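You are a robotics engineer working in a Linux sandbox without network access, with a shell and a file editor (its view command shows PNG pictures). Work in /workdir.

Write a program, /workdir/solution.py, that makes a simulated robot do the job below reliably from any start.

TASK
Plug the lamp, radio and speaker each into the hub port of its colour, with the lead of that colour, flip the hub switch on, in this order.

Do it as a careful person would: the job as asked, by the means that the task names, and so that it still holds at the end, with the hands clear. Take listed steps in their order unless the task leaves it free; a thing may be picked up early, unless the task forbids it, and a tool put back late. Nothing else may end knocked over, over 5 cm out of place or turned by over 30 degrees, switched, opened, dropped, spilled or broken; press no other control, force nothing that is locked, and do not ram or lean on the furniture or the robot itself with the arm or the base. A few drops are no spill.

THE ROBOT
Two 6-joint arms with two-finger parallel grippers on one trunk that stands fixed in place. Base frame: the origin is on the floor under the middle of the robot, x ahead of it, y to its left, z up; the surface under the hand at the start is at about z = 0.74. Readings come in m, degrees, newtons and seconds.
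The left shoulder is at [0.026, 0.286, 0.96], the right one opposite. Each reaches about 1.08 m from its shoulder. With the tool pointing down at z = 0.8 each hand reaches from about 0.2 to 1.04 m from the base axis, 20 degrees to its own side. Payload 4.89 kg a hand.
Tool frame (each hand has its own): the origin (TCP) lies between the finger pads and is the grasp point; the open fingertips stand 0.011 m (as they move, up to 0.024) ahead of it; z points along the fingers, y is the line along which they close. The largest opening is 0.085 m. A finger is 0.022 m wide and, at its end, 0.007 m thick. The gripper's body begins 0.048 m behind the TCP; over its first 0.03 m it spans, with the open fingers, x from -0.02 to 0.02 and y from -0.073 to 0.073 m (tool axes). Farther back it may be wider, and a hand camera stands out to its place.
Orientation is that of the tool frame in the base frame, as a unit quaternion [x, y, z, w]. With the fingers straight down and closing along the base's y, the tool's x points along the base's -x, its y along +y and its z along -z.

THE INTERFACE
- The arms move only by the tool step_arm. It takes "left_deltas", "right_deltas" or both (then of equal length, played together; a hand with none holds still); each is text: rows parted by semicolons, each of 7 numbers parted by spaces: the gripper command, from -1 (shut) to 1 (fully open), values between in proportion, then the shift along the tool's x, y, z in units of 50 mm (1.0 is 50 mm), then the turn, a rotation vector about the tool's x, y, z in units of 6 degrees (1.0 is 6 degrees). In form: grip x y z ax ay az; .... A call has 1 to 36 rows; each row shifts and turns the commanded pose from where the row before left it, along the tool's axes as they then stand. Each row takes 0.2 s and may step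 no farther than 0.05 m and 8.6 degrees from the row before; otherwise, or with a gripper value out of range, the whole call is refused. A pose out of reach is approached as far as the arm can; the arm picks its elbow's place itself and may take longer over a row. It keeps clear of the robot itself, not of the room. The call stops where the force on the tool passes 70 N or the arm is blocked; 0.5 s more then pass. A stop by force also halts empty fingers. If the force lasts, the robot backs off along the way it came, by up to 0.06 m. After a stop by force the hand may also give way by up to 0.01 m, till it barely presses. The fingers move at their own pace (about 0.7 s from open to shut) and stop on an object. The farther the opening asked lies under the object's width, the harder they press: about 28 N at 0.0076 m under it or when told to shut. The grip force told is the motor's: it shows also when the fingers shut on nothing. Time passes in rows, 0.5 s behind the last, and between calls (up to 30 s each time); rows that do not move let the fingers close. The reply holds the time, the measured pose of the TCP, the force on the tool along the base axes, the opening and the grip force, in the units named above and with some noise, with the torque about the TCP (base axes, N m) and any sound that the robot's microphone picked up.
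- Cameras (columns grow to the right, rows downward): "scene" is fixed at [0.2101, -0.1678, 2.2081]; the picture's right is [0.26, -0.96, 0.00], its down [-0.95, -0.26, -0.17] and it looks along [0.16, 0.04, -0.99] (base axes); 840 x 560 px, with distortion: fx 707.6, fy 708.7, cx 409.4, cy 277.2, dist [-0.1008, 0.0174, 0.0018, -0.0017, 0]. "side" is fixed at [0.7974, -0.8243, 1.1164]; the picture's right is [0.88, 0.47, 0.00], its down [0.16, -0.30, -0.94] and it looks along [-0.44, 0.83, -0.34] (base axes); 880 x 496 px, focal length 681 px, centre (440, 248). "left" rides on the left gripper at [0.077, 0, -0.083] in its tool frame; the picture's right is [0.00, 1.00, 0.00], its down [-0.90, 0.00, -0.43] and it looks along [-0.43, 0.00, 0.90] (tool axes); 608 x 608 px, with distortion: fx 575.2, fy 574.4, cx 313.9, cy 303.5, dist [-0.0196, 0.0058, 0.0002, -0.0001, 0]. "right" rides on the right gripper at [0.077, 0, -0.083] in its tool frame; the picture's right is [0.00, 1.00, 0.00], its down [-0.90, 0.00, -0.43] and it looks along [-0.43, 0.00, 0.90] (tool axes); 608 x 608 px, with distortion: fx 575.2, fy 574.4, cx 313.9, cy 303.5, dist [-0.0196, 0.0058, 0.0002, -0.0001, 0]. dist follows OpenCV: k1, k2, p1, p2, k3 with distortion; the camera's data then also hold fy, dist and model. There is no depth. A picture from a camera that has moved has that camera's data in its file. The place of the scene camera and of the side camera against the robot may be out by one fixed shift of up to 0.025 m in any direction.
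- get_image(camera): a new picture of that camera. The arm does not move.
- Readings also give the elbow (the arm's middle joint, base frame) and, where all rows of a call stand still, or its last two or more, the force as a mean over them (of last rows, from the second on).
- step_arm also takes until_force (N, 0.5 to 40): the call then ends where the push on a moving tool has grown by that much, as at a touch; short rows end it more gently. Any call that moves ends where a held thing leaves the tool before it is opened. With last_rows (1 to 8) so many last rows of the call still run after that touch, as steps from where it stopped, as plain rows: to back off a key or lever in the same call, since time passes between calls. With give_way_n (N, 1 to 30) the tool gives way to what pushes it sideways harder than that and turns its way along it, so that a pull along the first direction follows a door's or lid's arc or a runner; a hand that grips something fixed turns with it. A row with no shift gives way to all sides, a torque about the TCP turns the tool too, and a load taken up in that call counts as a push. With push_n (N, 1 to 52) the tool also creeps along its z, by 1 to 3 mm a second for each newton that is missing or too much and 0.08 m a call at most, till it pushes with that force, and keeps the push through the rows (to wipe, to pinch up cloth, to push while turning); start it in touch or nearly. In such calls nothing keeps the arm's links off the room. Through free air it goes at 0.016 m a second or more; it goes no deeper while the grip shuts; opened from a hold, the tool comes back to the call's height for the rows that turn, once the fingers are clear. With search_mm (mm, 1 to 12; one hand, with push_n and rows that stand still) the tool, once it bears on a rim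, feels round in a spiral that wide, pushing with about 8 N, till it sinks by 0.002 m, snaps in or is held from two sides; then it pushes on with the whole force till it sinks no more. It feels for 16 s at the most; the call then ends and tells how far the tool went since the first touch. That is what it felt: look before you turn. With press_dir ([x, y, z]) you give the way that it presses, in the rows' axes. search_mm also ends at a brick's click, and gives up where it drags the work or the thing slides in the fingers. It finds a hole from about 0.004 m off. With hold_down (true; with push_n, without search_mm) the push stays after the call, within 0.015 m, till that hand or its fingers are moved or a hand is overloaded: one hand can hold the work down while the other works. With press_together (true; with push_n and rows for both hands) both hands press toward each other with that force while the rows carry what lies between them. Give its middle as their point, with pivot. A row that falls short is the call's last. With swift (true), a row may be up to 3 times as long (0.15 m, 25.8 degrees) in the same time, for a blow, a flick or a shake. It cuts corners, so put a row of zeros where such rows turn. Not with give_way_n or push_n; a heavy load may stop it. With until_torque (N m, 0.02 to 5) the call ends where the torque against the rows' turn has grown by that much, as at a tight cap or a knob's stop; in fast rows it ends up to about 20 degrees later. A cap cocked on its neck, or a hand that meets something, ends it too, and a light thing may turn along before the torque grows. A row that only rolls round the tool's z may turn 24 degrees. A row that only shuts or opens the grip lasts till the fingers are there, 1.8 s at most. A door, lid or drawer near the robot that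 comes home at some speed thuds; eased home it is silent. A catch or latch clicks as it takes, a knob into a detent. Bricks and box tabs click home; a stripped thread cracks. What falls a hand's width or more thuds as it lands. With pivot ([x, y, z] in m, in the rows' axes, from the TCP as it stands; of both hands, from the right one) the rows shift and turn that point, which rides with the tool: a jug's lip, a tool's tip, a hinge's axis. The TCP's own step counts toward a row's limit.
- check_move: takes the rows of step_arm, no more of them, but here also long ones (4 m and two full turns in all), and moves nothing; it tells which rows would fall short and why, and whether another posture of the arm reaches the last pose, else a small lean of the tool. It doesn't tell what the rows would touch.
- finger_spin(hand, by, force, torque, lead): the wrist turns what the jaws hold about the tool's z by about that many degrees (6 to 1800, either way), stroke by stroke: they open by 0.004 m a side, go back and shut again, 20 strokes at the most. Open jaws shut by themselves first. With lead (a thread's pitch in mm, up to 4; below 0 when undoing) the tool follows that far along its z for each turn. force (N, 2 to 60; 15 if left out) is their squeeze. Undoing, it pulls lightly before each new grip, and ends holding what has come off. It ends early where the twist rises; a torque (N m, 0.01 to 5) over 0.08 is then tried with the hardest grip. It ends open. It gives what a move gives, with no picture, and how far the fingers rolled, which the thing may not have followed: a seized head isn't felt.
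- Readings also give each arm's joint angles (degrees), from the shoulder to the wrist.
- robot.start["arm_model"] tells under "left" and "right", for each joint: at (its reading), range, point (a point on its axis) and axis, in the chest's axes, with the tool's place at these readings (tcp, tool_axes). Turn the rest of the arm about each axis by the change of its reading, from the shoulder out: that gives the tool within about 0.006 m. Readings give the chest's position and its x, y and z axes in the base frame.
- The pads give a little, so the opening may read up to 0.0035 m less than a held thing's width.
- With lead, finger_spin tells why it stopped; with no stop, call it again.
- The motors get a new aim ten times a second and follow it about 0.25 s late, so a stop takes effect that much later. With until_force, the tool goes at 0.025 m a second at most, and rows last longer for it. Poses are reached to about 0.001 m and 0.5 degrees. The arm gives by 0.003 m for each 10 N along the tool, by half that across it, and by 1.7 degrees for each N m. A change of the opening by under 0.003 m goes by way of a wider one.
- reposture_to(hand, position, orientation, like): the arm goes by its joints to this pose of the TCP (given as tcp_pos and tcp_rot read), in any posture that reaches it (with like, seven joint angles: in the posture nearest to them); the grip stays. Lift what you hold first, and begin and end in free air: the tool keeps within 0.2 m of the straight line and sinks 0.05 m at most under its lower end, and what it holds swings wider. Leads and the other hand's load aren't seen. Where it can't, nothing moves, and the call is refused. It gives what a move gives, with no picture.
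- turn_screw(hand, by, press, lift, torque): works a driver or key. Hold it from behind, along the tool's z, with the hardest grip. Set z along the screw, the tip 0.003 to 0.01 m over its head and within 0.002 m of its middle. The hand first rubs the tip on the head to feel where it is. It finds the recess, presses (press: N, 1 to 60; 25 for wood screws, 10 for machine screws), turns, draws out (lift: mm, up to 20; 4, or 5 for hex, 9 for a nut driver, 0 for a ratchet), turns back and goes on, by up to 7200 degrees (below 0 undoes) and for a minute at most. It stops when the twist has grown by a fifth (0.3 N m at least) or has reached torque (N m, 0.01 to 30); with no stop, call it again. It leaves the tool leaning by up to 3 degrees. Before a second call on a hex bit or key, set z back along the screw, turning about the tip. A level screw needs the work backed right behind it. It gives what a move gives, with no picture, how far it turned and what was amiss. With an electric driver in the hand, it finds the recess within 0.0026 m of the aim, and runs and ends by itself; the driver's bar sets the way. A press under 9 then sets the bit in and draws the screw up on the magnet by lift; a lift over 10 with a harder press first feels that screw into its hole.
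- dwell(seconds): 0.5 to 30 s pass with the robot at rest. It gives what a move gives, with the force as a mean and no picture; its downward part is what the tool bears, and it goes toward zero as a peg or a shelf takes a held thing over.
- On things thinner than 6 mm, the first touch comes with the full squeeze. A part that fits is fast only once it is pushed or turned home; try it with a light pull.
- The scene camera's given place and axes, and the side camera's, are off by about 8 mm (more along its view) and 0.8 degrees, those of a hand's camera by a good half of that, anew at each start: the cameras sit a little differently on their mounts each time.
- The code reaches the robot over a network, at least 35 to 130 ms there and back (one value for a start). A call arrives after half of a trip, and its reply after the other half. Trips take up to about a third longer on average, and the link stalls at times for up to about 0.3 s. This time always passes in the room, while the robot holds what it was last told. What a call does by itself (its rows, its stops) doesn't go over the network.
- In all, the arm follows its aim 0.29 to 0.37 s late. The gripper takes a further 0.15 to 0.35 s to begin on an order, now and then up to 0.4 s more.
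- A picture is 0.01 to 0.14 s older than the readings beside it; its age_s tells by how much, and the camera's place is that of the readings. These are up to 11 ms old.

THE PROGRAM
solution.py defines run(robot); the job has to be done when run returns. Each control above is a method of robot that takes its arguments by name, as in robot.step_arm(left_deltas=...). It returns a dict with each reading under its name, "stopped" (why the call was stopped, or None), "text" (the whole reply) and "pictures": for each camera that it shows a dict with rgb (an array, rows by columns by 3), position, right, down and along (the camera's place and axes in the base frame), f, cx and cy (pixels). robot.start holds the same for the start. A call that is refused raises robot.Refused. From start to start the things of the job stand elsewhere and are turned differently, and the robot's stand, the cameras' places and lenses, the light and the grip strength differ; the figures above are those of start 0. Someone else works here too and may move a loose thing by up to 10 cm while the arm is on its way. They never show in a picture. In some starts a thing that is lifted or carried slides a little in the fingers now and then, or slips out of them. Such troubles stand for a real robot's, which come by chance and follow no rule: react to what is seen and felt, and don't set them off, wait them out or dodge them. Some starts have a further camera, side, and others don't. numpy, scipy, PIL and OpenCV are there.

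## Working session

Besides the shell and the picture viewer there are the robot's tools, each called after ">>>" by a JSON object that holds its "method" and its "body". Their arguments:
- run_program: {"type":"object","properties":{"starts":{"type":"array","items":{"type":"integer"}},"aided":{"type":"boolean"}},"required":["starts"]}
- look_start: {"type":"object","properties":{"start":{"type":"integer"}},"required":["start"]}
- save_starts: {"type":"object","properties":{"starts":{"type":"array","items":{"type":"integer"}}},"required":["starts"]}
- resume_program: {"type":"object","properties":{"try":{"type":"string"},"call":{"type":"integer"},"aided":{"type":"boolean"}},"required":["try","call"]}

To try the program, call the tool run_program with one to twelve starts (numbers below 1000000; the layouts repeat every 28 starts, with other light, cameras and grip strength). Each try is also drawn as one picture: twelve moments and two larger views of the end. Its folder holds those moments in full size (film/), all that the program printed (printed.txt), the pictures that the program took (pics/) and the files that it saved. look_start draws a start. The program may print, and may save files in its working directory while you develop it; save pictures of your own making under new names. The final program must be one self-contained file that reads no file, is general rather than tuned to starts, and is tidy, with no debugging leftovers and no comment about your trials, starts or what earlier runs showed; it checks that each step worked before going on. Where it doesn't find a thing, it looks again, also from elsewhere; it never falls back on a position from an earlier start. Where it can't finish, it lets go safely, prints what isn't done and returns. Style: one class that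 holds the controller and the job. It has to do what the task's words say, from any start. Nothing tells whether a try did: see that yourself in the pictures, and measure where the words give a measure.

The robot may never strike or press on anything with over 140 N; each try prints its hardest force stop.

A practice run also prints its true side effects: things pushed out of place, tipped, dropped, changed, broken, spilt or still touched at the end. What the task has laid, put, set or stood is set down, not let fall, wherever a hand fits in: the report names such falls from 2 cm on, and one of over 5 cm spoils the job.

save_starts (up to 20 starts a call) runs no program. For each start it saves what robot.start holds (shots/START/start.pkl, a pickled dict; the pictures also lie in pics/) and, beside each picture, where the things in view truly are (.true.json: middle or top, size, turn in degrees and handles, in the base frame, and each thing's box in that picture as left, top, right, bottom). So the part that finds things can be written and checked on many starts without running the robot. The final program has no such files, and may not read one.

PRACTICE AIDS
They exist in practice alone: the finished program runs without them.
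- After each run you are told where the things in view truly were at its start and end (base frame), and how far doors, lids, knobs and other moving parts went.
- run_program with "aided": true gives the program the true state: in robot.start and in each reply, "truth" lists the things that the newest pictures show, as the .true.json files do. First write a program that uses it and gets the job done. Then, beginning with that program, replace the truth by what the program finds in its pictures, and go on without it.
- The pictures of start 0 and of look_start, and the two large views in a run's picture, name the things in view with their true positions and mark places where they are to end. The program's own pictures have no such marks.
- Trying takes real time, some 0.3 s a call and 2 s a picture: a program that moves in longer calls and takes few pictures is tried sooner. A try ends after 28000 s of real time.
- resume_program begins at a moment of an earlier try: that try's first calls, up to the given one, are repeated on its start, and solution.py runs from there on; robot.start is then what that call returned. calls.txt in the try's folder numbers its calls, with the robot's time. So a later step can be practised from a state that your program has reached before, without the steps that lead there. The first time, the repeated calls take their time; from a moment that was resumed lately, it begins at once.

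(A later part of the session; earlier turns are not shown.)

```bash
cd /workdir && sed -n 421,800p src/p6_job.py
```

```text
        held = self.held[holder]
        return [self.look(hand, body_middle(held.kind, self.tool(holder) @ held.pose)) for hand in hands]

    def measure_held(self, hand):
        """Check with both cameras how the plug sits in the fingers."""
        held, views = self.held[hand], self.look_at_held(hand, HANDS)
        pose, scores = fit_held(views, held.colour, held.kind, self.tool(hand), held.pose, self.width(hand))
        if min(scores) < -20 or sum(scores) < 50 or not self.holding(hand):
            raise RuntimeError("the plug is not seen in the fingers")
        held.pose, held.width = pose, self.width(hand)

    def has_slid(self, hand, view):
        """Whether the hand's own picture shows the plug up or down from where it was measured."""
        held, slides = self.held[hand], np.arange(-0.008, 0.008, 0.0002)
        plug = self.tool(hand) @ held.pose
        clues = plug_clues(view, held.colour, plug)
        scores = slide_scores(view, clues, held.kind, plug, np.outer(slides, view.pose[:3, 1]))
        return scores.max() > scores[np.abs(slides) < 0.0011].max() + 20 or self.width(hand) < held.width - 0.002

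    # ------------------------------------------------------------ picking a plug up

    def front_grip(self, kind, plug):
        """The tool pose and the width at which a hand pinches the front of a lying plug from above.

        That is its shell if it lies flat, else its body: a shell on edge would be squeezed out of the pads.
        """
        toward, size = bearing(plug[:3, 2]), PLUGS[kind]
        breadth = np.abs(heading(toward + 90) @ plug[:3, :2])
        past_body = 0.011 + 0.18 * size.shell[2] + max(-plug[2, 2], 0) * size.body[0] / 2
        width, ahead = (size.shell[1], past_body) if lies_flat(plug) else (breadth @ size.body[:2], 0.0065)
        origin = plug[:3, 3] + heading(toward) * ahead
        origin[2] = max(place(plug, (0, 0, 0.004))[2] - 0.0045, self.table - 0.001) + fingertip(width)
        return pointing_down(origin, toward), width

    def on_ground(self, grip, width):
        """This grip with its fingertips just clear of what is under them; None if that lifts it too far."""
        points = np.vstack([hand_points(width), hand_points(width + 0.009)])
        lift = self.lift_needed(place(grip, points), 0.0015, 0.0006)
        return raised(grip, max(lift, 0)) if lift < 0.0035 else None

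    def clutter(self, view, grip, opening, own):
        """The area of coloured things, other than the pixels `own`, on which the fingers would come down."""
        half, tips = opening / 2 + 0.007, fingertip(opening)
        ground = outline_mask(view, [place(grip, box_corners((-0.0115, -half, tips - 0.003), (0.0115, half, tips)))])
        return np.sum(ground & coloured(view) & ~own & ~self.port_mask(view)) / pixels_per_metre(view, grip[:3, 3]) ** 2

    def own_pixels(self, view, colour, plug):
        near = outline_mask(view, [place(plug, box_corners((-0.007, -0.011, -0.035), (0.007, 0.011, 0.012)))])
        return near & grown(view.masks[colour], 4)

    def clear_grip(self, view, colour, kind, plug):
        """The front grip and its width, if the fingers have room there; else None."""
        grip, width = self.front_grip(kind, plug)
        grip = self.on_ground(grip, width)
        if grip is None or plug[2, 2] > 0.4 or \
                self.clutter(view, grip, width + 0.009, self.own_pixels(view, colour, plug)) > 5e-6:
            return None
        return grip, width

    def pinch(self, hand, grip, opening, least, most):
        """Come down on something and shut the fingers on it; its width has to turn out within these limits."""
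        self.current.clear()
        self.grip(hand, opening)
        self.settle(hand, raised(grip, 0.009), 0.0007)
        self.feel(hand, grip, 4)
        if self.tool(hand)[2, 3] > grip[2, 3] + 0.002:
            raise RuntimeError("the fingers met something on the way down")
        self.grip(hand, 0.0)
        if not least < self.width(hand) < most:
            raise RuntimeError("the fingers did not shut on it")

    def look_closer(self, hand, colour, kind, lying, above):
        """A lying plug's pose, from the picture from above and one more from just over it."""
        self.opening[hand] = 0.05
        self.bring(hand, raised(self.front_grip(kind, lying.pose)[0], 0.035))
        near = self.look(hand)
        key_on_plug(near, colour, kind, lying.pose)
        plug = fit_lying([above, near], colour, kind, lying.pose, lying.level)
        if plug_match(near, colour, kind, plug) < 0.8:
            raise RuntimeError("the plug has moved")
        return plug

    def smooth_down(self, hand, kind, plug):
        """Press flat the kink that stands a plug on its nose."""
        size, toward = PLUGS[kind], bearing(plug[:3, 2])
        spot = place(plug, (0, 0, size.shell[2])) - heading(toward) * (size.shell[2] + size.body[2] + 0.004)
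        spot[2] = place(plug, plug_parts(kind)[2][0])[:, 2].min() + 0.004 + fingertip(0)
        presses = [self.on_ground(pointing_down(spot, toward + side), 0) for side in (90, -90, 0)]
        presses = [press for press in presses if press is not None and self.reaches(hand, press, raised(press, 0.06))]
        if not presses:
            raise RuntimeError("the plug stands on its nose")
        press = min(presses[:2], key=lambda press: abs(solve_arm(self.arms[hand], press)[5] - self.joints(hand)[5]))
        self.current.clear()
        self.opening[hand] = 0.0
        self.move(hand, raised(self.tool(hand), 0.02), raised(press, 0.055))
        self.feel(hand, press, 3)
        self.move(hand, raised(press, 0.055), pace=0.02)

    def pick(self, hand, colour, kind, plug):
        """Pick a plug up by its front, which leaves its body free for the other hand; a grip too far back is redone."""
        grip, width = self.front_grip(kind, plug)
        grip = self.on_ground(grip, width)
        if grip is None:
            raise RuntimeError("there is no room for the fingers")
        thick, wide, _ = PLUGS[kind].body
        self.pinch(hand, grip, width + 0.009, (width if lies_flat(plug) else thick) - 0.002, wide + 0.0025)
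        if lies_flat(plug) and self.width(hand) > width + 0.0018:
            self.pinch(hand, grip @ motion((0.0014, 0, 0)), width + 0.009, width - 0.002, width + 0.0018)
        self.held[hand] = SimpleNamespace(colour=colour, kind=kind, side=0, lean=0, trail=0.0, width=self.width(hand),
                                          pose=inverse(self.tool(hand)) @ plug)

    # ------------------------------------------------------------ laying a plug in a better place

    def table_spots(self, xs, ys, step):
        """Points on the table, within these limits in the hub's frame."""
        return place(self.hub, list(product(np.arange(*xs, step), np.arange(*ys, step), [-HUB_HEIGHT])))

    def room_round(self, spots, own, margin=0.015):
        """How far these spots are from what stands, less a margin, and from any colour but the pixels own(view)."""
        room = np.full(len(spots), 0.015)
        for view in self.scenes.values():
            foreign = opened(coloured(view) & ~grown(own(view), 3), 1)
            distance = cv2.distanceTransform((~foreign).astype(np.uint8), cv2.DIST_L2, 3)
            pixels = project(view, spots)
            seen = sample(grown(view.blind, 20), pixels, 1.0) < 0.5
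            room[seen] = sample(distance, pixels)[seen] / level_scale(view, self.table)
        for pose, low, high in self.solids():
            local = place(inverse(pose), spots)[:, :2]
            room = np.minimum(room, np.linalg.norm(local - np.clip(local, low[:2], high[:2]), axis=1) - margin)
        return room

    def laying_pose(self, held, spot, toward):
        """The tool pose that lays the held end of a lead on this spot, pointing this way; None if that is taken."""
        end = pointing_down(np.zeros(3), toward + held.side, held.lean)
        end = shifted(end, spot - heading(toward) * (held.trail + 0.006) - (end @ held.pose)[:3, 3])
        points = np.vstack([hand_points(0.012), hand_points(0.03), place(held.pose, plug_parts(held.kind)[2][0])])
        lift = self.lift_needed(place(end, points), 0.01, 0.001)
        return raised(end, lift) if lift < 0.015 else None

    def is_handy(self, colour, kind, spot, toward):
        """Whether a plug that is laid here can be picked up and plugged in, even if it lands a little off."""
        plug = lying_plug(kind, spot, toward, self.table)
        return all(self.pickers(colour, kind, shifted(plug, (0.025, y, 0))) for y in (-0.025, 0.025))

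    def ways_to_spots(self, held, start):
        """Ways, with their costs, to lay a plug down on a free spot at which its lead comes about straight.

        From among the devices it goes in a high arc, which lifts the cable clear of them.
        """
        far_end = self.other_end(held.colour, held.kind)
        spots = self.table_spots((-0.27, -0.06), (-0.3, 0.15), 0.015)
        length = np.linalg.norm((spots - far_end)[:, :2], axis=1)
        cost = 0.1 * np.linalg.norm(spots - start[:3, 3], axis=1) + 0.25 * (0.29 - length) + (length > 0.29)
        cost -= np.minimum(self.room_round(spots, lambda view: view.masks[held.colour]), 0.04)
        offers = [(cost[best] - cost.min() + abs(twist) / 2500, best, twist)
                  for best, twist in product(np.argsort(cost)[:120], (0, 35, -35, 70, -70))]
        radius = 0.26 - held.trail if place(inverse(self.hub), start[:3, 3])[0] > -0.05 else 0.0
        rise = np.sqrt(max(radius ** 2 - np.sum((start[:2, 3] - far_end[:2]) ** 2), 0))
        height = self.table + 0.075 + min(held.trail, 0.08)
        for cost, best, twist in sorted(offers):
            toward = bearing(spots[best] - far_end) + twist
            end = self.laying_pose(held, spots[best], toward)
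            if end is not None and self.is_handy(held.colour, held.kind, spots[best], toward):
                touch = shifted(end, heading(toward) * (held.trail + 0.015) + UP * (min(held.trail, 0.1) + 0.015))
                way = [raised(pose, max(height - pose[2, 3], 0.01)) for pose in (start, touch)]
                if far_end[2] + rise > way[0][2, 3]:
                    crest = far_end + radius * (0.5 * heading(toward - twist) + 0.87 * UP)
                    way[:1] = raised(start, far_end[2] + rise - start[2, 3]), shifted(end, crest - end[:3, 3])
                yield cost, way + [touch, end]

    def ways_along_lanes(self, held, start):
        """Ways, with their costs, to lift a loose lead until it hangs free and lay it along a lane, tail first."""
        along = bearing(self.hub[:3, 1])
        toward, tail = along + 180 * (held.kind == "C"), LEAD_LENGTH - held.trail
        offsets = np.array(list(product(np.arange(-0.275, -0.09, 0.015), (0, -0.03, -0.06))))
        lanes = place(self.hub, [[(x, y + shift, -HUB_HEIGHT) for y in np.linspace(*LANE_ENDS.values(), 40)]
                                 for x, shift in offsets])
        room = self.room_round(lanes.reshape(-1, 3), lambda view: view.masks[held.colour])
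        room = np.minimum(room, 0.035).reshape(len(lanes), -1)
        cost = 0.2 * np.abs(offsets - (LANES[held.colour], 0)).sum(1) - room.min(1) - room.mean(1) + (room.min(1) < 0)
        for best in np.argsort(cost):
            end = self.laying_pose(held, lanes[best, 0 if held.kind == "A" else -1], toward)
            if end is not None and self.is_handy(held.colour, "A", lanes[best, 0], along):
                arc = [shifted(end, (UP * up - heading(toward) * back) * tail) for back, up in LAYING_ARC]
                touch = shifted(end, heading(toward) * max(held.trail - 0.05, 0) + UP * (held.trail + 0.02))
                for part in (0, 0.3, 0.6):
                    lifted = shifted(start, (arc[0] - start)[:3, 3] * (part, part, 1))
                    yield cost[best] - cost.min(), [lifted, *arc, touch, end]

    def laying_way(self, hand, held, start):
        """The cost and the poses of a way that lays what is held where it has room and can be picked up again."""
        ways = self.ways_to_spots(held, start)
        if len(self.loose_ends(held.colour)) == 2:
            ways = chain(self.ways_along_lanes(held, start), ((cost + 1, way) for cost, way in ways))
        for cost, way in ways:
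            way = [self.stretched(hand, pose) if pose[2, 3] > self.table + 0.17 else pose for pose in way]
            if self.reaches(hand, *way) and self.is_apart(hand, *way[1:]):
                return cost, way
        return np.inf, None

    def set_down(self, hand):
        way = self.laying_way(hand, self.held[hand], self.tool(hand))[1]
        if way is None:
            raise RuntimeError("there is no place to lay the lead")
        lifted, over, *down, end = way
        self.move(hand, raised(self.tool(hand), 0.01), lifted, pace=0.03)
        self.travel(**{hand: over})
        self.move(hand, *down, raised(end, 0.005), pace=0.02)
        self.feel(hand, end, 3)
        self.let_go(hand)

    def let_go(self, hand):
        self.grip(hand, min(self.width(hand) + 0.012, MAX_OPENING))
        self.held.pop(hand, None)
        self.move(hand, raised(self.tool(hand), 0.05), pace=0.015)

    def holds(self, colour):
        """Ways to take hold of a lead near a loose end, by the plug's body or by the cable, the best first."""
        found = []
        for kind in self.loose_ends(colour):
            near, lying, view = self.find_plug(colour, kind)
            offers, own = [], grown(view.masks[colour], 3)
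            if lying is not None and lying.match > 0.85:
                toward = bearing(lying.pose[:3, 2])
                offers.append((0.0, near, toward, PLUGS[kind].body[is_across(lying.pose, heading(toward + 90))]))
                own |= outline_mask(view, [place(lying.pose, box_corners((-0.002, -0.005, -0.03), (0.002, 0.005, 0.01)))])
            for point, way in self.cable_in_view(view, colour):
                trail = np.linalg.norm(point - near)
                if 0.026 < trail < 0.18 and not self.is_arched(colour, point):
                    offers.append((trail, point, bearing(way * np.sign(way @ (near - point))), 2 * CABLE_RADIUS))
            burden = 0.5 * self.covered_length(view, colour, near) + 0.02 * (kind == "C")
            for trail, point, toward, width in offers:
                grip = self.on_ground(pointing_down(point + UP * (fingertip(width) - 0.004), toward), width + 0.002)
                if grip is not None:
                    cost = burden + trail + 3000 * self.clutter(view, grip, width + 0.015, own)
                    found.append(SimpleNamespace(colour=colour, kind=kind, trail=trail, point=point, toward=toward,
                                                 width=width, origin=grip[:3, 3], cost=cost, lean=0))
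        return sorted(found, key=lambda hold: hold.cost)

    def centred(self, hand, held, grip):
        """From just above a grip, check that the lead is still there, and shift the grip onto its middle."""
        view = self.look(hand)
        points = level_grid(place(inverse(grip), held.point), 0.012, 0.0005)[16:-16]
        strength = sample(tint(view, held.colour) * ~hidden(view, held.colour), project(view, place(grip, points)))
        filled = strength > max(0.5 * np.percentile(strength, 95), 0.1)
        if filled.sum() * 0.0005 ** 2 < 0.004 * held.width:
            raise RuntimeError("the lead has moved")
        return grip @ motion((0, np.clip(np.median(points[filled][:, 1]), -0.003, 0.003), 0))

    def relay_plans(self, hold):
        """The ways in which either hand can take this hold and lay the lead down, as (cost, hand, grip, held)."""
        for (rank, hand), side in product(enumerate(self.hands_for(hold.point)), (0, 180)):
            grip = pointing_down(hold.origin, hold.toward + side)
            held = SimpleNamespace(**vars(hold), side=side, pose=inverse(grip) @ frame(hold.point, heading(hold.toward), UP))
            cost, way = self.laying_way(hand, held, grip) if self.reaches(hand, grip, raised(grip, 0.1)) else (0, None)
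            if way and self.turns_freely(hand, grip, way[-1]):
                yield hold.cost + 3 * cost + 0.001 * rank, hand, grip, held

    def relay(self, colour):
        """Take hold of a lead near a loose end and lay it down in a better place."""
        plans = []
        for hold in self.holds(colour)[:12]:
            if all(plan[0] > hold.cost + 0.03 for plan in plans):
                plans += self.relay_plans(hold)
        if not plans:
            raise RuntimeError("the lead cannot be taken hold of")
        _, hand, grip, held = min(plans, key=lambda plan: plan[0])
        self.opening[hand] = 0.045
        self.bring(hand, raised(grip, 0.05))
        grip = self.centred(hand, held, grip)
        self.pinch(hand, grip, held.width + 0.011, 0.0008, held.width + (0.002 if held.trail else 0.01))
        held.width = self.width(hand)
        self.held[hand] = held
        self.set_down(hand)

    def hands_for(self, point):
        return list(HANDS if point[1] > 0 else HANDS[::-1])

    # ------------------------------------------------------------ setting a device on its feet

    def has_room(self, hand, grip):
        """Whether the open hand gets to this grip on a device along its fingers, and away upward."""
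        poses = [grip, grip @ motion((0, 0, -0.06)), raised(grip, 0.12)]
        return self.reaches(hand, *poses) and all(
            self.lift_needed(place(pose, hand_points(0.075)), 0.003, 0.004) <= 0 for pose in poses[:2])

    def quarter_turns(self, block, home):
        """Ways, as (hand, grip, end), to set a tipped device down a quarter turn more upright.

        It goes on a free spot near its home; one that needs a second turn goes in front of the hub first.
        """
        on_head, grips = block.top[2] < 0, []
        axes = (block.lengthwise, -block.lengthwise) if on_head else (np.cross(block.top, UP),)
        for high, hand, axis, lean, side in product((0.002, 0.01), self.hands_for(block.middle), axes,
                                                    np.radians((-45, -35, -55)), (1, -1)):
            pose = motion(UP * high, axis * lean) @ frame(UP * 0.01, -UP, np.cross(axis, UP) * side)
            if self.has_room(hand, shifted(pose, block.middle)):
                grips.append((hand, axis, pose))
        spots = self.table_spots((-0.28, -0.1) if on_head else (-0.06, 0.12), (-0.28, 0.16), 0.01)
        room = self.room_round(spots, lambda view: self.solid_mask(view) | block_mask(view, block), -0.012)
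        cost = np.linalg.norm(spots - home, axis=1) - 20 * np.minimum(room, 0.052)
        for spot, yaw, (hand, axis, pose) in product(spots[np.argsort(cost)[:80:2]] + UP * 0.025,
                                                     np.radians((0, 45, -45, 90, -90, 135, -135, 180)), grips):
            grip, again = shifted(pose, block.middle), motion(spot, UP * yaw) @ pose
            end = motion(spot, UP * yaw) @ motion(rotvec=axis * np.pi / 2) @ pose
            if self.has_room(hand, end) and (not on_head or self.has_room(hand, again)) and \
                    self.turns_freely(hand, grip, end):
                yield hand, grip, end

    def tip_up(self, block, home):
        """Take a tipped device by its sides with a leaning hand, and set it down with the hand leaning the other way."""
        hand, grip, end = next(self.quarter_turns(block, home), (None,) * 3)
        if hand is None:
            raise RuntimeError("there is no room to set it on its feet")
        back = motion((0, 0, -0.06))
        self.opening[hand] = 0.075
        self.bring(hand, raised(grip @ back, 0.05))
        self.current.clear()
        self.move(hand, grip @ back, grip @ motion((0, 0, -0.045)))
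        self.feel(hand, grip, 6)
        self.grip(hand, 0.0)
        try:
            if self.width(hand) > 0.03:
                self.move(hand, raised(grip, 0.12), raised(end, 0.12), raised(end, 0.015), pace=0.03)
        finally:
            self.feel(hand, raised(self.tool(hand), end[2, 3] - 0.008 - self.tool(hand)[2, 3]), 4)
            self.grip(hand, 0.075)
            self.move(hand, self.tool(hand) @ back, raised(self.tool(hand) @ back, 0.06), pace=0.02)

    # ------------------------------------------------------------ from hand to hand

    def body_grip(self, kind, plug, giver):
        """The tool pose and the width at which a hand takes a plug's body from behind, about square to the giver.

        The plug sits in the pads' lower corner, so that its cable bends away before it gets over their tops.
        """
        pitch = np.arctan2(plug[:3, 2] @ giver[:3, 2], plug[:3, 2] @ giver[:3, 0])
        way = turn(giver[:3, 1], pitch - np.clip(pitch, -0.35, 0.17)) @ plug[:3, 2]
        flat = is_across(plug, giver[:3, 1])
        width, side = PLUGS[kind].felt[0][flat], np.cross(plug[:3, int(flat)], way)
        pose = frame(place(plug, (0, 0, -0.45 * PLUGS[kind].body[2])), way, side * np.sign(-side @ giver[:3, 2]))
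        return pose @ motion((0.007, 0, -fingertip(width))), width

    def meeting_pose(self, giver):
        """Where the giver holds the plug out in front of the hub, its cable toward its port, for both hands to reach."""
        toward = 90 if giver == "left" else 270
        near = self.socket(self.held[giver].colour, "A")[:3, 3] + 0.13 * heading(toward)
        offers = [(np.hypot(x + 0.12, y) + abs(twist) / 400, x, y, twist) for x, y, twist in
                  product((-0.12, -0.16, -0.2), np.arange(-0.16, 0.17, 0.04), (0, 25, -25))]
        for _, x, y, twist in sorted(offers):
            spot = np.array([self.hub[0, 3] + x, near[1] + y, self.table + 0.115])
            pose = pointing_down(spot, toward + twist, -45)
            taker = pointing_down(place(pose, (-0.043, 0, 0.014)), toward + twist, 45)
            if self.reaches(giver, pose, pose @ motion(WATCHING)) and \
                    self.reaches(OTHER[giver], taker, taker @ motion((0, 0, -0.05))):
                return pose
        raise RuntimeError("the hands cannot meet")

    def take_over(self, taker):
        """Shut a hand on the body of the plug that the other one holds out; if it is askew, try with a roll."""
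        giver, back = OTHER[taker], motion((0.001, 0, -0.037))
        held = self.held[giver]
        self.opening[taker] = 0.042
        self.travel(**{taker: self.body_grip(held.kind, self.tool(giver) @ held.pose, self.tool(giver))[0] @ back})
        for roll in np.radians((0, 14, -14, 0)):
            self.measure_held(giver)
            grip, width = self.body_grip(held.kind, self.tool(giver) @ held.pose, self.tool(giver))
            if grip[:3, 2] @ (self.tool(giver) @ held.pose)[:3, 2] < np.cos(np.radians(22)):
                raise RuntimeError("the plug has turned in the fingers")
            self.opening[taker], grip = width + 0.014, grip @ motion(rotvec=(0, 0, roll))
            self.move(taker, grip @ motion((0, 0, -0.02)), grip @ motion((0, 0, -0.002)), pace=0.02)
            self.settle(taker, grip, 0.0007)
            self.grip(taker, 0.0)
            if -0.002 < self.width(taker) - width < 0.001:
                return
            self.grip(taker, 0.042)
            self.move(taker, grip @ back)
        raise RuntimeError("the second hand did not shut on the plug's body")

    def hand_over(self, giver):
```

```bash
cd /workdir && sed -n 801,1140p src/p6_job.py
```

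```text
        """Pass the plug to the other hand, which takes it so that it points out between the fingers."""
        taker, held, meeting = OTHER[giver], self.held[giver], self.meeting_pose(giver)
        self.move(giver, raised(self.tool(giver), 0.05), pace=0.02)
        self.travel(**{giver: meeting})
        self.take_over(taker)
        held.pose = inverse(self.tool(taker)) @ self.tool(giver) @ held.pose
        held.lean, held.width = 45, self.width(taker)
        self.held = {taker: held}
        self.grip(giver, 0.045)
        self.move(giver, *(self.tool(giver) @ motion(by) for by in ((0.005, 0, -0.035), (0, 0, -0.075), WATCHING)))
        rolled = [self.tool(taker) @ motion(rotvec=(0, 0, by)) for by in (np.pi / 2, -np.pi / 2)]
        held.showing = {taker: min(rolled, key=lambda pose: pose[0, 0] - 3 * self.reaches(taker, pose)),
                        giver: self.tool(giver)}
        self.inspect(taker)

    def inspect(self, hand):
        """Show the plug side on to the other hand's camera, and check that it still stands out of the fingers."""
        other, held = OTHER[hand], self.held[hand]
        self.travel(**{hand: held.showing[hand]})
        self.travel(**{other: held.showing[other]})
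        self.measure_held(hand)
        self.opening[other] = MAX_OPENING
        self.move(other, self.parked(other))
        if place(inverse(held.pose), hand_points(held.width))[:, 2].max() > -0.001 or held.pose[2, 2] < 0.88:
            raise RuntimeError("the plug has slid too far in the fingers")

    # ------------------------------------------------------------ plugging in

    def over_socket(self, socket, kind, facing, in_hand, height):
        """The tool pose that holds a plug's tip this high over a socket, facing along or against its x."""
        origin = socket[:3, 3] + UP * (height + PLUGS[kind].shell[2])
        return frame(origin, -UP, socket[:3, 0] * facing) @ inverse(in_hand)

    def winding(self, hand, pose, port):
        """By how many degrees the cable from a port is wound round the fingers once the wrist has turned to this pose.

        It leaves the fingers on the side away from the camera, and the hand has come round the front of the hub.
        """
        arm = self.arms[hand]
        turned = np.degrees((solve_arm(arm, pose) - arm.at)[[0, 5]] @ arm.axis[[0, 5], 2])
        return abs(bearing(arm.tool[:3, 0]) % 360 + turned + 35 - (bearing(pose[:3, 3] - port) + 35) % 360)

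    def facings(self, hand, colour, kind, in_hand):
        """The ways round in which this hand gets the plug into its socket, the better first."""
        socket, found = self.socket(colour, kind), {}
        for facing in (1, -1) if colour in self.overturned else (-1, 1):
            poses = [self.over_socket(socket, kind, facing, in_hand, height) for height in (0.035, -0.012)]
            if self.reaches(hand, *poses, poses[0] @ motion((0.04, 0, -0.02))):
                found[facing] = self.winding(hand, poses[0], self.socket(colour, "A")[:3, 3])
            elif kind == "A" and not found:
                return []
        return list(found) if kind == "A" else sorted(found, key=found.get)

    def pickers(self, colour, kind, plug):
        """The hands that get at a lying plug while the other one gets at its socket, if may be with reach to spare."""
        plug = frame(plug[:3, 3], plug[:3, 2] * [1, 1, 0], plug[:3, 0])
        grip = self.front_grip(kind, plug)[0]
        in_hand = inverse(self.body_grip(kind, plug, grip)[0]) @ plug

        def serves(hand, leans):
            return all(self.facings(OTHER[hand], colour, kind, motion(rotvec=(0, by, 0)) @ in_hand) for by in leans)

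        hands = [hand for hand in (HANDS if plug[1, 2] > 0 else HANDS[::-1])
                 if self.reaches(hand, grip, raised(grip, 0.08)) and serves(hand, [0])]
        return sorted(hands, key=lambda hand: not serves(hand, (-0.15, -0.07, 0.07, 0.15)))

    def sees_socket(self, view, colour):
        """Measure a device's socket anew, where it was or else anywhere in view."""
        socket = fit_socket(view, self.devices[colour]) if colour in self.devices else None
        if socket is not None:
            self.devices[colour] = socket
        return socket is not None or colour in self.note_devices(view)

    def aim(self, hand, facing):
        """Hold the plug over its socket, clear that of cables and check that nothing has moved."""
        held = self.held[hand]
        colour, kind, sweeps = held.colour, held.kind, 0
        for _ in range(5):
            self.travel(**{hand: self.over_socket(self.socket(colour, kind), kind, facing, held.pose, 0.03)})
            view = self.look_at_held(hand, [hand])[0]
            seen = kind == "A" or self.sees_socket(view, colour)
            across = self.cable_across(view, self.socket(colour, kind))
            if self.has_slid(hand, view):
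                self.inspect(hand)
            elif across is not None and sweeps < 2:
                self.sweep(hand, facing, across)
                sweeps += 1
            else:
                return seen
        raise RuntimeError("the plug keeps sliding in the fingers")

    def cable_across(self, view, socket):
        """If a cable shows across this socket, the nearer way to push it off; else None."""
        middle, found = socket[:3, 3], []
        near = outline_mask(view, [place(socket, box_corners((-0.035, -0.035, 0), (0.035, 0.035, 0)))]) & ~view.blind
        for mask in view.masks.values():
            for pixel, along in cable_spots(mask & near, pixels_per_metre(view, middle)):
                point, ahead = on_level(view, [pixel, pixel + 5 * along], middle[2] + CABLE_RADIUS)
                across = unit(np.cross(ahead - point, UP))
                offset = (point - middle) @ across
                if abs(offset) < 0.003 + 0.003 * abs(across @ socket[:3, 1]):
                    found.append((np.linalg.norm(point - middle), across * np.sign(offset + 1e-9)))
        distance, across = min(found, key=lambda spot: spot[0], default=(1.0, None))
        return across if distance < 0.02 else None

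    def sweep(self, hand, facing, across):
        """Push a cable off the socket with the tip of the plug in the hand."""
        held = self.held[hand]
        low = self.over_socket(self.socket(held.colour, held.kind), held.kind, facing, held.pose, 0.0015)

        def farthest(way):
            poses = [shifted(low, way * by) for by in (0.016, 0.012, 0.008, 0.004)]
            return next((p for p in poses if self.lift_needed(place(p, self.bulk(hand)), 0.001, 0.0005) <= 0), low)

        self.move(hand, raised(farthest(-across), 0.012), farthest(-across), farthest(across), low, pace=0.006)

    def withdraw(self, hand):
        """Let go of a seated plug and leave sideways; a device that comes along by its cable is put back."""
        held, tool = self.held.pop(hand), self.tool(hand)
        for _ in range(3):
            self.grip(hand, self.width(hand) + 0.012)
            self.move(hand, tool @ motion((0.014, 0, 0.003)), tool @ motion((0.02, 0, -0.022)), pace=0.01)
            if held.kind == "A" or self.is_home(self.look(hand), held.colour, held.kind):
                break
            self.move(hand, tool, tool @ motion((0, 0, 0.005)), pace=0.01)
        self.move(hand, self.tool(hand) @ motion((0.01, 0, -0.06)), pace=0.02)

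    def is_home(self, view, colour, kind):
        """Whether a plug is seen standing where it was plugged in."""
        seat = self.seated[colour, kind]
        key_on_plug(view, colour, kind, seat)
        plug = fit_plug([view], colour, kind, seat, seat[:3, 1], (1.5, 1.5, 0.5, 3, 3, 3))
        body = outline_mask(view, [place(plug, plug_parts(kind)[0][0])]) & ~view.blind
        return apart(plug, seat)[0] < 0.004 and np.sum(view.masks[colour] & body) > 0.88 * np.sum(body)

    def push(self, hand, socket):
        """Feel for the socket and push, rocking a plug that sticks half way; tell whether it snapped home."""
        held = self.held[hand]
        pressing = {"push_n": 20, "press_dir": held.pose[:3, 2].tolist()}
        mouth = motion(place(held.pose, (0, 0, 0.005)))

        def height():
            return (self.tool(hand) @ held.pose - socket)[2, 3]

        for _ in range(4):
            stopped = self.play({hand: [self.tool(hand)] * 3}, search_mm=3, **pressing)
            if "snap" in self.now["text"] or not self.false_alarm(stopped):
                break
        for by in np.radians((5, -10, 15, -20, 10)):
            if "snap" in self.now["text"] or height() > 0.65 * PLUGS[held.kind].shell[2] or not self.holding(hand):
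                break
            self.play({hand: [self.tool(hand) @ mouth @ motion(rotvec=(0, by * part, 0)) @ inverse(mouth)
                              for part in (0.25, 0.5, 0.75, 1, 1, 1)]}, **pressing)
        return "snap" in self.now["text"] and height() < 0.005

    def swing_out(self, hand):
        """Draw the slack of the lead in the hand to the front left, so that no loop of it lies round the next port."""
        port = self.socket(self.held[hand].colour, "A")[:3, 3]
        for side in (135, 150, 165, 180):
            pose = pointing_down(port + 0.22 * heading(side) + 0.085 * UP, side)
            if self.reaches(hand, pose) and self.is_apart(hand, pose):
                return self.travel(**{hand: pose})

    def insert(self, hand):
        """Push the plug in the hand home. If it does not go although it was well aimed, turn it round."""
        held = self.held[hand]
        colour, kind = held.colour, held.kind
        for go in range(5 if kind == "A" else 3):
            facings = self.facings(hand, colour, kind, held.pose)
            if not facings:
                break
            facing = facings[0 if kind == "A" else go % len(facings)]
            if not self.aim(hand, facing):
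                continue
            socket, aimed = self.socket(colour, kind), held.pose
            self.settle(hand, self.over_socket(socket, kind, facing, aimed, 0.003), 0.0006)
            if self.push(hand, socket):
                self.seated[colour, kind] = frame(socket[:3, 3] + UP * 0.0005, -UP, socket[:3, 0])
                return self.withdraw(hand)
            self.move(hand, raised(self.tool(hand), 0.025), pace=0.01)
            self.inspect(hand)
            if kind == "A" and np.hypot(*place(inverse(aimed) @ held.pose, (0, 0, 0.01))[:2]) < 0.003:
                self.overturned ^= {colour}
        if kind == "C":
            self.strayed.add(colour)
        raise RuntimeError("the plug did not go in")

    def attempt(self, colour, kind):
        """One go at a plug: it ends in its socket, or in a place where it is easier to pick up."""
        if kind == "C":
            self.find_device(colour)
        near, lying, _ = self.find_plug(colour, kind)
        toward = 180 if lying is None else bearing(lying.pose[:3, 2])
        hands = [] if lying is None else self.pickers(colour, kind, lying.pose)
        above = self.look_at(hands + self.hands_for(near), near, 0.2, [toward, toward + 180, 180], (22, 10, 0, -10))
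        if above is None:
            raise RuntimeError("the plug is out of reach")
        seen = self.plug_in_view(above, colour, kind)
        if seen is None and lying is not None and lying.credit > 0.88:
            raise RuntimeError("the plug is not where it was")
        plug = seen.pose if seen is not None and seen.match > 0.88 else None
        hands = [] if plug is None else self.pickers(colour, kind, plug)
        if not hands or not self.clear_grip(above, colour, kind, plug):
            return self.relay(colour)
        plug = self.look_closer(hands[0], colour, kind, seen, above)
        if plug[2, 2] < -0.35:
            return self.smooth_down(hands[0], kind, plug)
        self.pick(hands[0], colour, kind, plug)
        self.hand_over(hands[0])
        if kind == "C" and PORTS[colour] == max(PORTS.values()):
            self.swing_out(OTHER[hands[0]])
        self.insert(OTHER[hands[0]])

    def recover(self):
        """After a step has failed: lay down what is still held, and open the hands."""
        self.current.clear()
        for hand in sorted(HANDS, key=lambda hand: hand in self.held):
            try:
                if self.holding(hand):
                    self.set_down(hand)
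            except RuntimeError as trouble:
                print(f"  while laying the plug down: {trouble}")
            try:
                if self.holding(hand):
                    tool = self.tool(hand)
                    self.feel(hand, raised(tool, self.lift_needed(place(tool, self.bulk(hand)), 0.005, 0.002)), 3)
                if self.opening[hand] < 0.035:
                    self.let_go(hand)
                self.opening[hand] = MAX_OPENING if self.tool(hand)[2, 3] > self.table + 0.12 else self.opening[hand]
                self.travel(**{hand: self.parked(hand)})
            except RuntimeError as trouble:
                print(f"  while clearing the {hand} hand: {trouble}")

    def try_to(self, name, step, *what):
        """Do a step and tell whether it went through; if not, make ready for the next try."""
        try:
            step(*what)
            return True
        except RuntimeError as trouble:
            print(f"{name}: {trouble}")
            self.recover()
            return False

    def sort_leads(self):
        """Part the loose leads, the top one first, and lay back those that are needed later.

        A lead that is plugged in while it runs under another would end looped through it.
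        """
        tries = {colour: 0 for colour in PORTS if len(self.loose_ends(colour)) == 2}
        later = set(list(tries)[1:])
        while True:
            untidy = [colour for colour in reversed(tries) if tries[colour] < 3
                      and (not self.lies_free(colour) or colour in later and not self.lies_back(colour))]
            if not untidy:
                return
            costs = [min((hold.cost for hold in self.holds(colour)), default=1) + 0.1 * tries[colour] + 0.02 * rank
                     for rank, colour in enumerate(untidy)]
            colour = untidy[np.argmin(costs)]
            tries[colour] += 1
            if self.try_to(f"{colour} lead", self.relay, colour):
                later.discard(colour)

    def connect(self, colour, kind):
        """Plug one end of a lead in; after two failures in a row, begin afresh by laying it down anew."""
        if kind == "A":
            self.try_to("leads", self.sort_leads)
        name, failures = f"{colour} USB-{kind} plug", 0
        for _ in range(9):
            if failures == 2:
                self.try_to(name, self.relay, colour)
            failures = 0 if self.try_to(name, self.attempt, colour, kind) else failures % 2 + 1
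            if (colour, kind) in self.seated:
                return
        raise RuntimeError(f"the {name} could not be plugged in")

    # ------------------------------------------------------------ the switch and the whole job

    def switch_on(self):
        """Press the rocker's far end with shut fingers until it is seen to be on."""
        rocker = place(self.hub, (0, SWITCH, 0))
        presses = [(hand, pointing_down(place(self.hub, (0.0125, SWITCH, 0.002 + fingertip(0))), side))
                   for side, hand in product((270, 90), self.hands_for(rocker))]
        presses = [(hand, press) for hand, press in presses if self.reaches(hand, press, raised(press, 0.1))
                   and self.lift_needed(place(raised(press, 0.008), hand_points(0)), 0.001, 0.001) <= 0]
        for (hand, press), force in zip(presses[:1] * 2 + presses, (3, 6, 10)):
            self.opening[hand] = 0.0
            self.bring(hand, raised(press, 0.06))
            self.settle(hand, raised(press, 0.014), 0.001)
            self.feel(hand, press, force)
            clicked = "click" in self.now["text"]
            self.move(hand, raised(press, 0.08), pace=0.02)
            view = self.look_at([hand, OTHER[hand]], rocker, 0.2, [270, 250, 90], (-10, 0, 10))
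            seen = None if view is None else rocker_is_on(view, self.hub)
            self.switched = clicked if seen is None else seen
            if self.switched:
                return
        raise RuntimeError("the switch did not go on")

    def check_plugs(self):
        """Look over the hub and the devices, and strike off each plug whose socket is seen to be empty."""
        for spot in ((0.04, 0.04, 0), (0.05, -0.17, 0)):
            view = self.look_down(place(self.hub, spot), 0.33)
            for colour, kind in list(self.seated) if view is not None else ():
                if kind == "A":
                    empty = slot_colour(view, self.socket(colour, kind)) < 0.6
                else:
                    empty = find_sockets(view, colour, self.table, self.hub_mask(view))
                if empty:
                    print(f"the {colour} USB-{kind} plug has come out")
                    del self.seated[colour, kind]
                    self.strayed.add(colour)

    def undone(self):
        return [key for key in product(PORTS, PLUGS) if key not in self.seated]

    def run(self):
        try:
            self.calibrate()
            for colour in DEVICES:
                self.try_to(DEVICES[colour].name, self.find_device, colour)
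            for _ in range(3):
                for colour, kind in self.undone():
                    self.connect(colour, kind)
                self.check_plugs()
                if not self.undone():
                    self.switch_on()
                    break
        except RuntimeError as trouble:
            print(f"giving up: {trouble}")
        self.recover()
        for colour, kind in self.undone():
            print(f"not done: the {colour} lead is not plugged into the {'hub' if kind == 'A' else DEVICES[colour].name}")
        if not self.switched:
            print("not done: the hub is not switched on")


def run(robot):
    Job(robot).run()
```

```bash
cd /workdir && cat dev/ed.py && cat dev/mk.py && cat dev/lint.py && cat dev/ev.sh && awk 'length>120 {print FILENAME":"FNR": "$0}' src/*.py
```

```text
import re
def sub(f, a, b, n=1):
    s = open('/workdir/src/' + f).read()
    assert s.count(a) >= 1 and (n == 0 or s.count(a) == n), (f, s.count(a), a)
    open('/workdir/src/' + f, 'w').write(s.replace(a, b))
def fn(f, name, new):
    """replace a whole function or method"""
    s = open('/workdir/src/' + f).read()
    m = re.search(r'^( *)def %s\(' % name, s, re.M); assert m, name
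    ind = m.group(1)
    e = re.compile(r'^ {0,%d}(?=\S)' % len(ind), re.M).search(s, s.index('\n', m.end()) + 1)
    end = e.start() if e else len(s)
    gap = s[m.start():end]; gap = gap[len(gap.rstrip('\n')):]
    open('/workdir/src/' + f, 'w').write(s[:m.start()] + (new.strip('\n') + gap if new.strip() else '') + s[end:])
"""mk.py [final] | [run_start call] [extra.py]"""
import sys,glob,pickle,base64,zlib
sys.path.insert(0,'/workdir/dev')
from mont import rundir
s=''.join(open(f).read() for f in sorted(glob.glob('/workdir/src/p*.py')))
a=sys.argv[1:]
if a!=['final']:
    s+=open('/workdir/dev/harness.py').read()
    extra=[x for x in a if x.endswith('.py')]; a=[x for x in a if x not in extra]
    if a:
        sn=[x for x in pickle.load(open(rundir(a[0])+'/snaps.pkl','rb')) if x[0]==int(a[1])][0]
        s+='RESUME = (%d, %r)\n'%(sn[0],base64.b64encode(zlib.compress(sn[3])).decode()); print(rundir(a[0]),sn[:3])
    for x in extra: s+=open(x).read()
compile(s,'s','exec'); open('/workdir/solution.py','w').write(s)
import ast,builtins,sys
src=open('/workdir/solution.py').read().split('# ====================')[0]; t=ast.parse(src)
g=set(dir(builtins))
for n in t.body:
    if isinstance(n,(ast.FunctionDef,ast.ClassDef)): g.add(n.name)
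    elif isinstance(n,(ast.Import,ast.ImportFrom)): g|={(a.asname or a.name) for a in n.names}
    elif isinstance(n,ast.Assign): g|={x.id for x in ast.walk(n.targets[0]) if isinstance(x,ast.Name)}
funcs=[n for n in t.body if isinstance(n,ast.FunctionDef)]; cls=[n for n in t.body if isinstance(n,ast.ClassDef)][0]
meths=[n for n in cls.body if isinstance(n,ast.FunctionDef)]
attrs={m.name for m in meths}|{x.attr for x in ast.walk(cls) if isinstance(x,ast.Attribute) and isinstance(x.ctx,ast.Store)}
used=set()
for f in funcs+meths:
    loc={x.id for x in ast.walk(f) if isinstance(x,ast.Name) and isinstance(x.ctx,ast.Store)}|{x.arg for x in ast.walk(f) if isinstance(x,ast.arg)}|{x.name for x in ast.walk(f) if isinstance(x,(ast.FunctionDef,ast.ExceptHandler)) and x is not f}
    ld={x.id for x in ast.walk(f) if isinstance(x,ast.Name) and isinstance(x.ctx,ast.Load)}
    for x in ld-loc-g: print('undefined',f.name,x)
    for x in (loc&g)-set(dir(builtins)): print('shadow',f.name,x)
    for x in loc-ld-{'_','self'}: print('unused local',f.name,x)
    for x in ast.walk(f):
        if isinstance(x,ast.Attribute) and isinstance(x.value,ast.Name) and x.value.id=='self' and x.attr not in attrs: print('no attr',f.name,x.attr)
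used={x.id for x in ast.walk(t) if isinstance(x,ast.Name) and isinstance(x.ctx,ast.Load)}|{x.attr for x in ast.walk(t) if isinstance(x,ast.Attribute) and isinstance(x.ctx,ast.Load)}
print('unused',[x for x in (g-set(dir(builtins)))|attrs if x not in used and x!='__init__'])
print('lines',src.count('\n'),'long',[i+1 for i,l in enumerate(src.split('\n')) if len(l)>120])
#!/bin/bash
# ev.sh run : notable events of all starts of a run
for d in /workdir/runs/$(printf %03d $1)_start*; do echo "== ${d##*/} $(tail -1 $d/trace.txt | cut -c1-30)"
grep -E " X |relay [a-z]|has_slid True|sees_socket False|is_home False| sweep [a-z]|tip_up|Error|Trace|left the tool|! 20|! 3 20 (sank )?\[|slot 0\.[0-7]|recover" $d/trace.txt | sed -E 's/ +/ /g; s/ p[0-9]+//; s/\.[0-9] / /; s/ \[.*//; s/^ //' | cut -c1-80 | tr '\n' ';'; echo
grep " fit " $d/trace.txt | python3 -c "
import sys,re
for l in sys.stdin:
    m=re.search(r'p(-?\d+) r(-?\d+) \[(.*)\] err \[(.*)\]',l)
    if not m: continue
    s=[float(x) for x in m[3].split()]; e=[abs(float(x)) for x in m[4].split()]
    if min(s)<20 or max(e[:2])>1.6 or e[2]>2.2 or int(m[2])%180: print('  ',re.sub(' +',' ',l.strip()))
"
echo "   tilts $(grep truth $d/trace.txt | sed 's/.*tilt//' | tr -d '\n')"; done
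src/p2_pictures.py:20:     masks = {name: (hue_gap(hue, name) < colour.spread) & (chroma > np.where(saturation > colour.saturation, 0.16, 0.55))
src/p4_plugs.py:52:         lines, _ = cv2.findContours(closed(view.masks[colour], 1).astype(np.uint8), cv2.RETR_LIST, cv2.CHAIN_APPROX_NONE)
src/p4_plugs.py:253:             guesses.append(SimpleNamespace(kind=kind, pose=pose, level=level, match=plug_match(view, colour, kind, pose)))
src/p6_job.py:123:                 pose = forward(arm, joints + (goal - joints) * part) if by_joints else start @ motion(rotvec=swing * part)
src/p6_job.py:162:             lifts = [(self.lift_needed(place(pose, bulk), margin, margin), pose[2, 3]) for pose in [start] + self.way(hand, [goal])]
src/p6_job.py:207:             parts += [place(self.tool(owner), shape) for shape in (shapes[:-len(HAND_BOXES)] if owner == hand else shapes)]
src/p6_job.py:280:             for sides, leans in (([180], (20, 10, 0, -10)), ([100, 120], aslant), ([180], (-25,)), ([260, 240], aslant)):
src/p6_job.py:330:         return any(np.linalg.norm((self.socket(*key)[:3, 3] - point)[:2]) < 0.08 for key in self.seated if key[0] == colour)
src/p6_job.py:406:             spots = ([block.middle] if block else []) + ([self.devices[colour][:3, 3]] if colour in self.devices else [])
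src/p6_job.py:646:                 own |= outline_mask(view, [place(lying.pose, box_corners((-0.002, -0.005, -0.03), (0.002, 0.005, 0.01)))])
src/p6_job.py:674:             held = SimpleNamespace(**vars(hold), side=side, pose=inverse(grip) @ frame(hold.point, heading(hold.toward), UP))
src/p6_job.py:731:         """Take a tipped device by its sides with a leaning hand, and set it down with the hand leaning the other way."""
src/p6_job.py:765:         """Where the giver holds the plug out in front of the hub, its cable toward its port, for both hands to reach."""
src/p6_job.py:1132:             print(f"not done: the {colour} lead is not plugged into the {'hub' if kind == 'A' else DEVICES[colour].name}")
```

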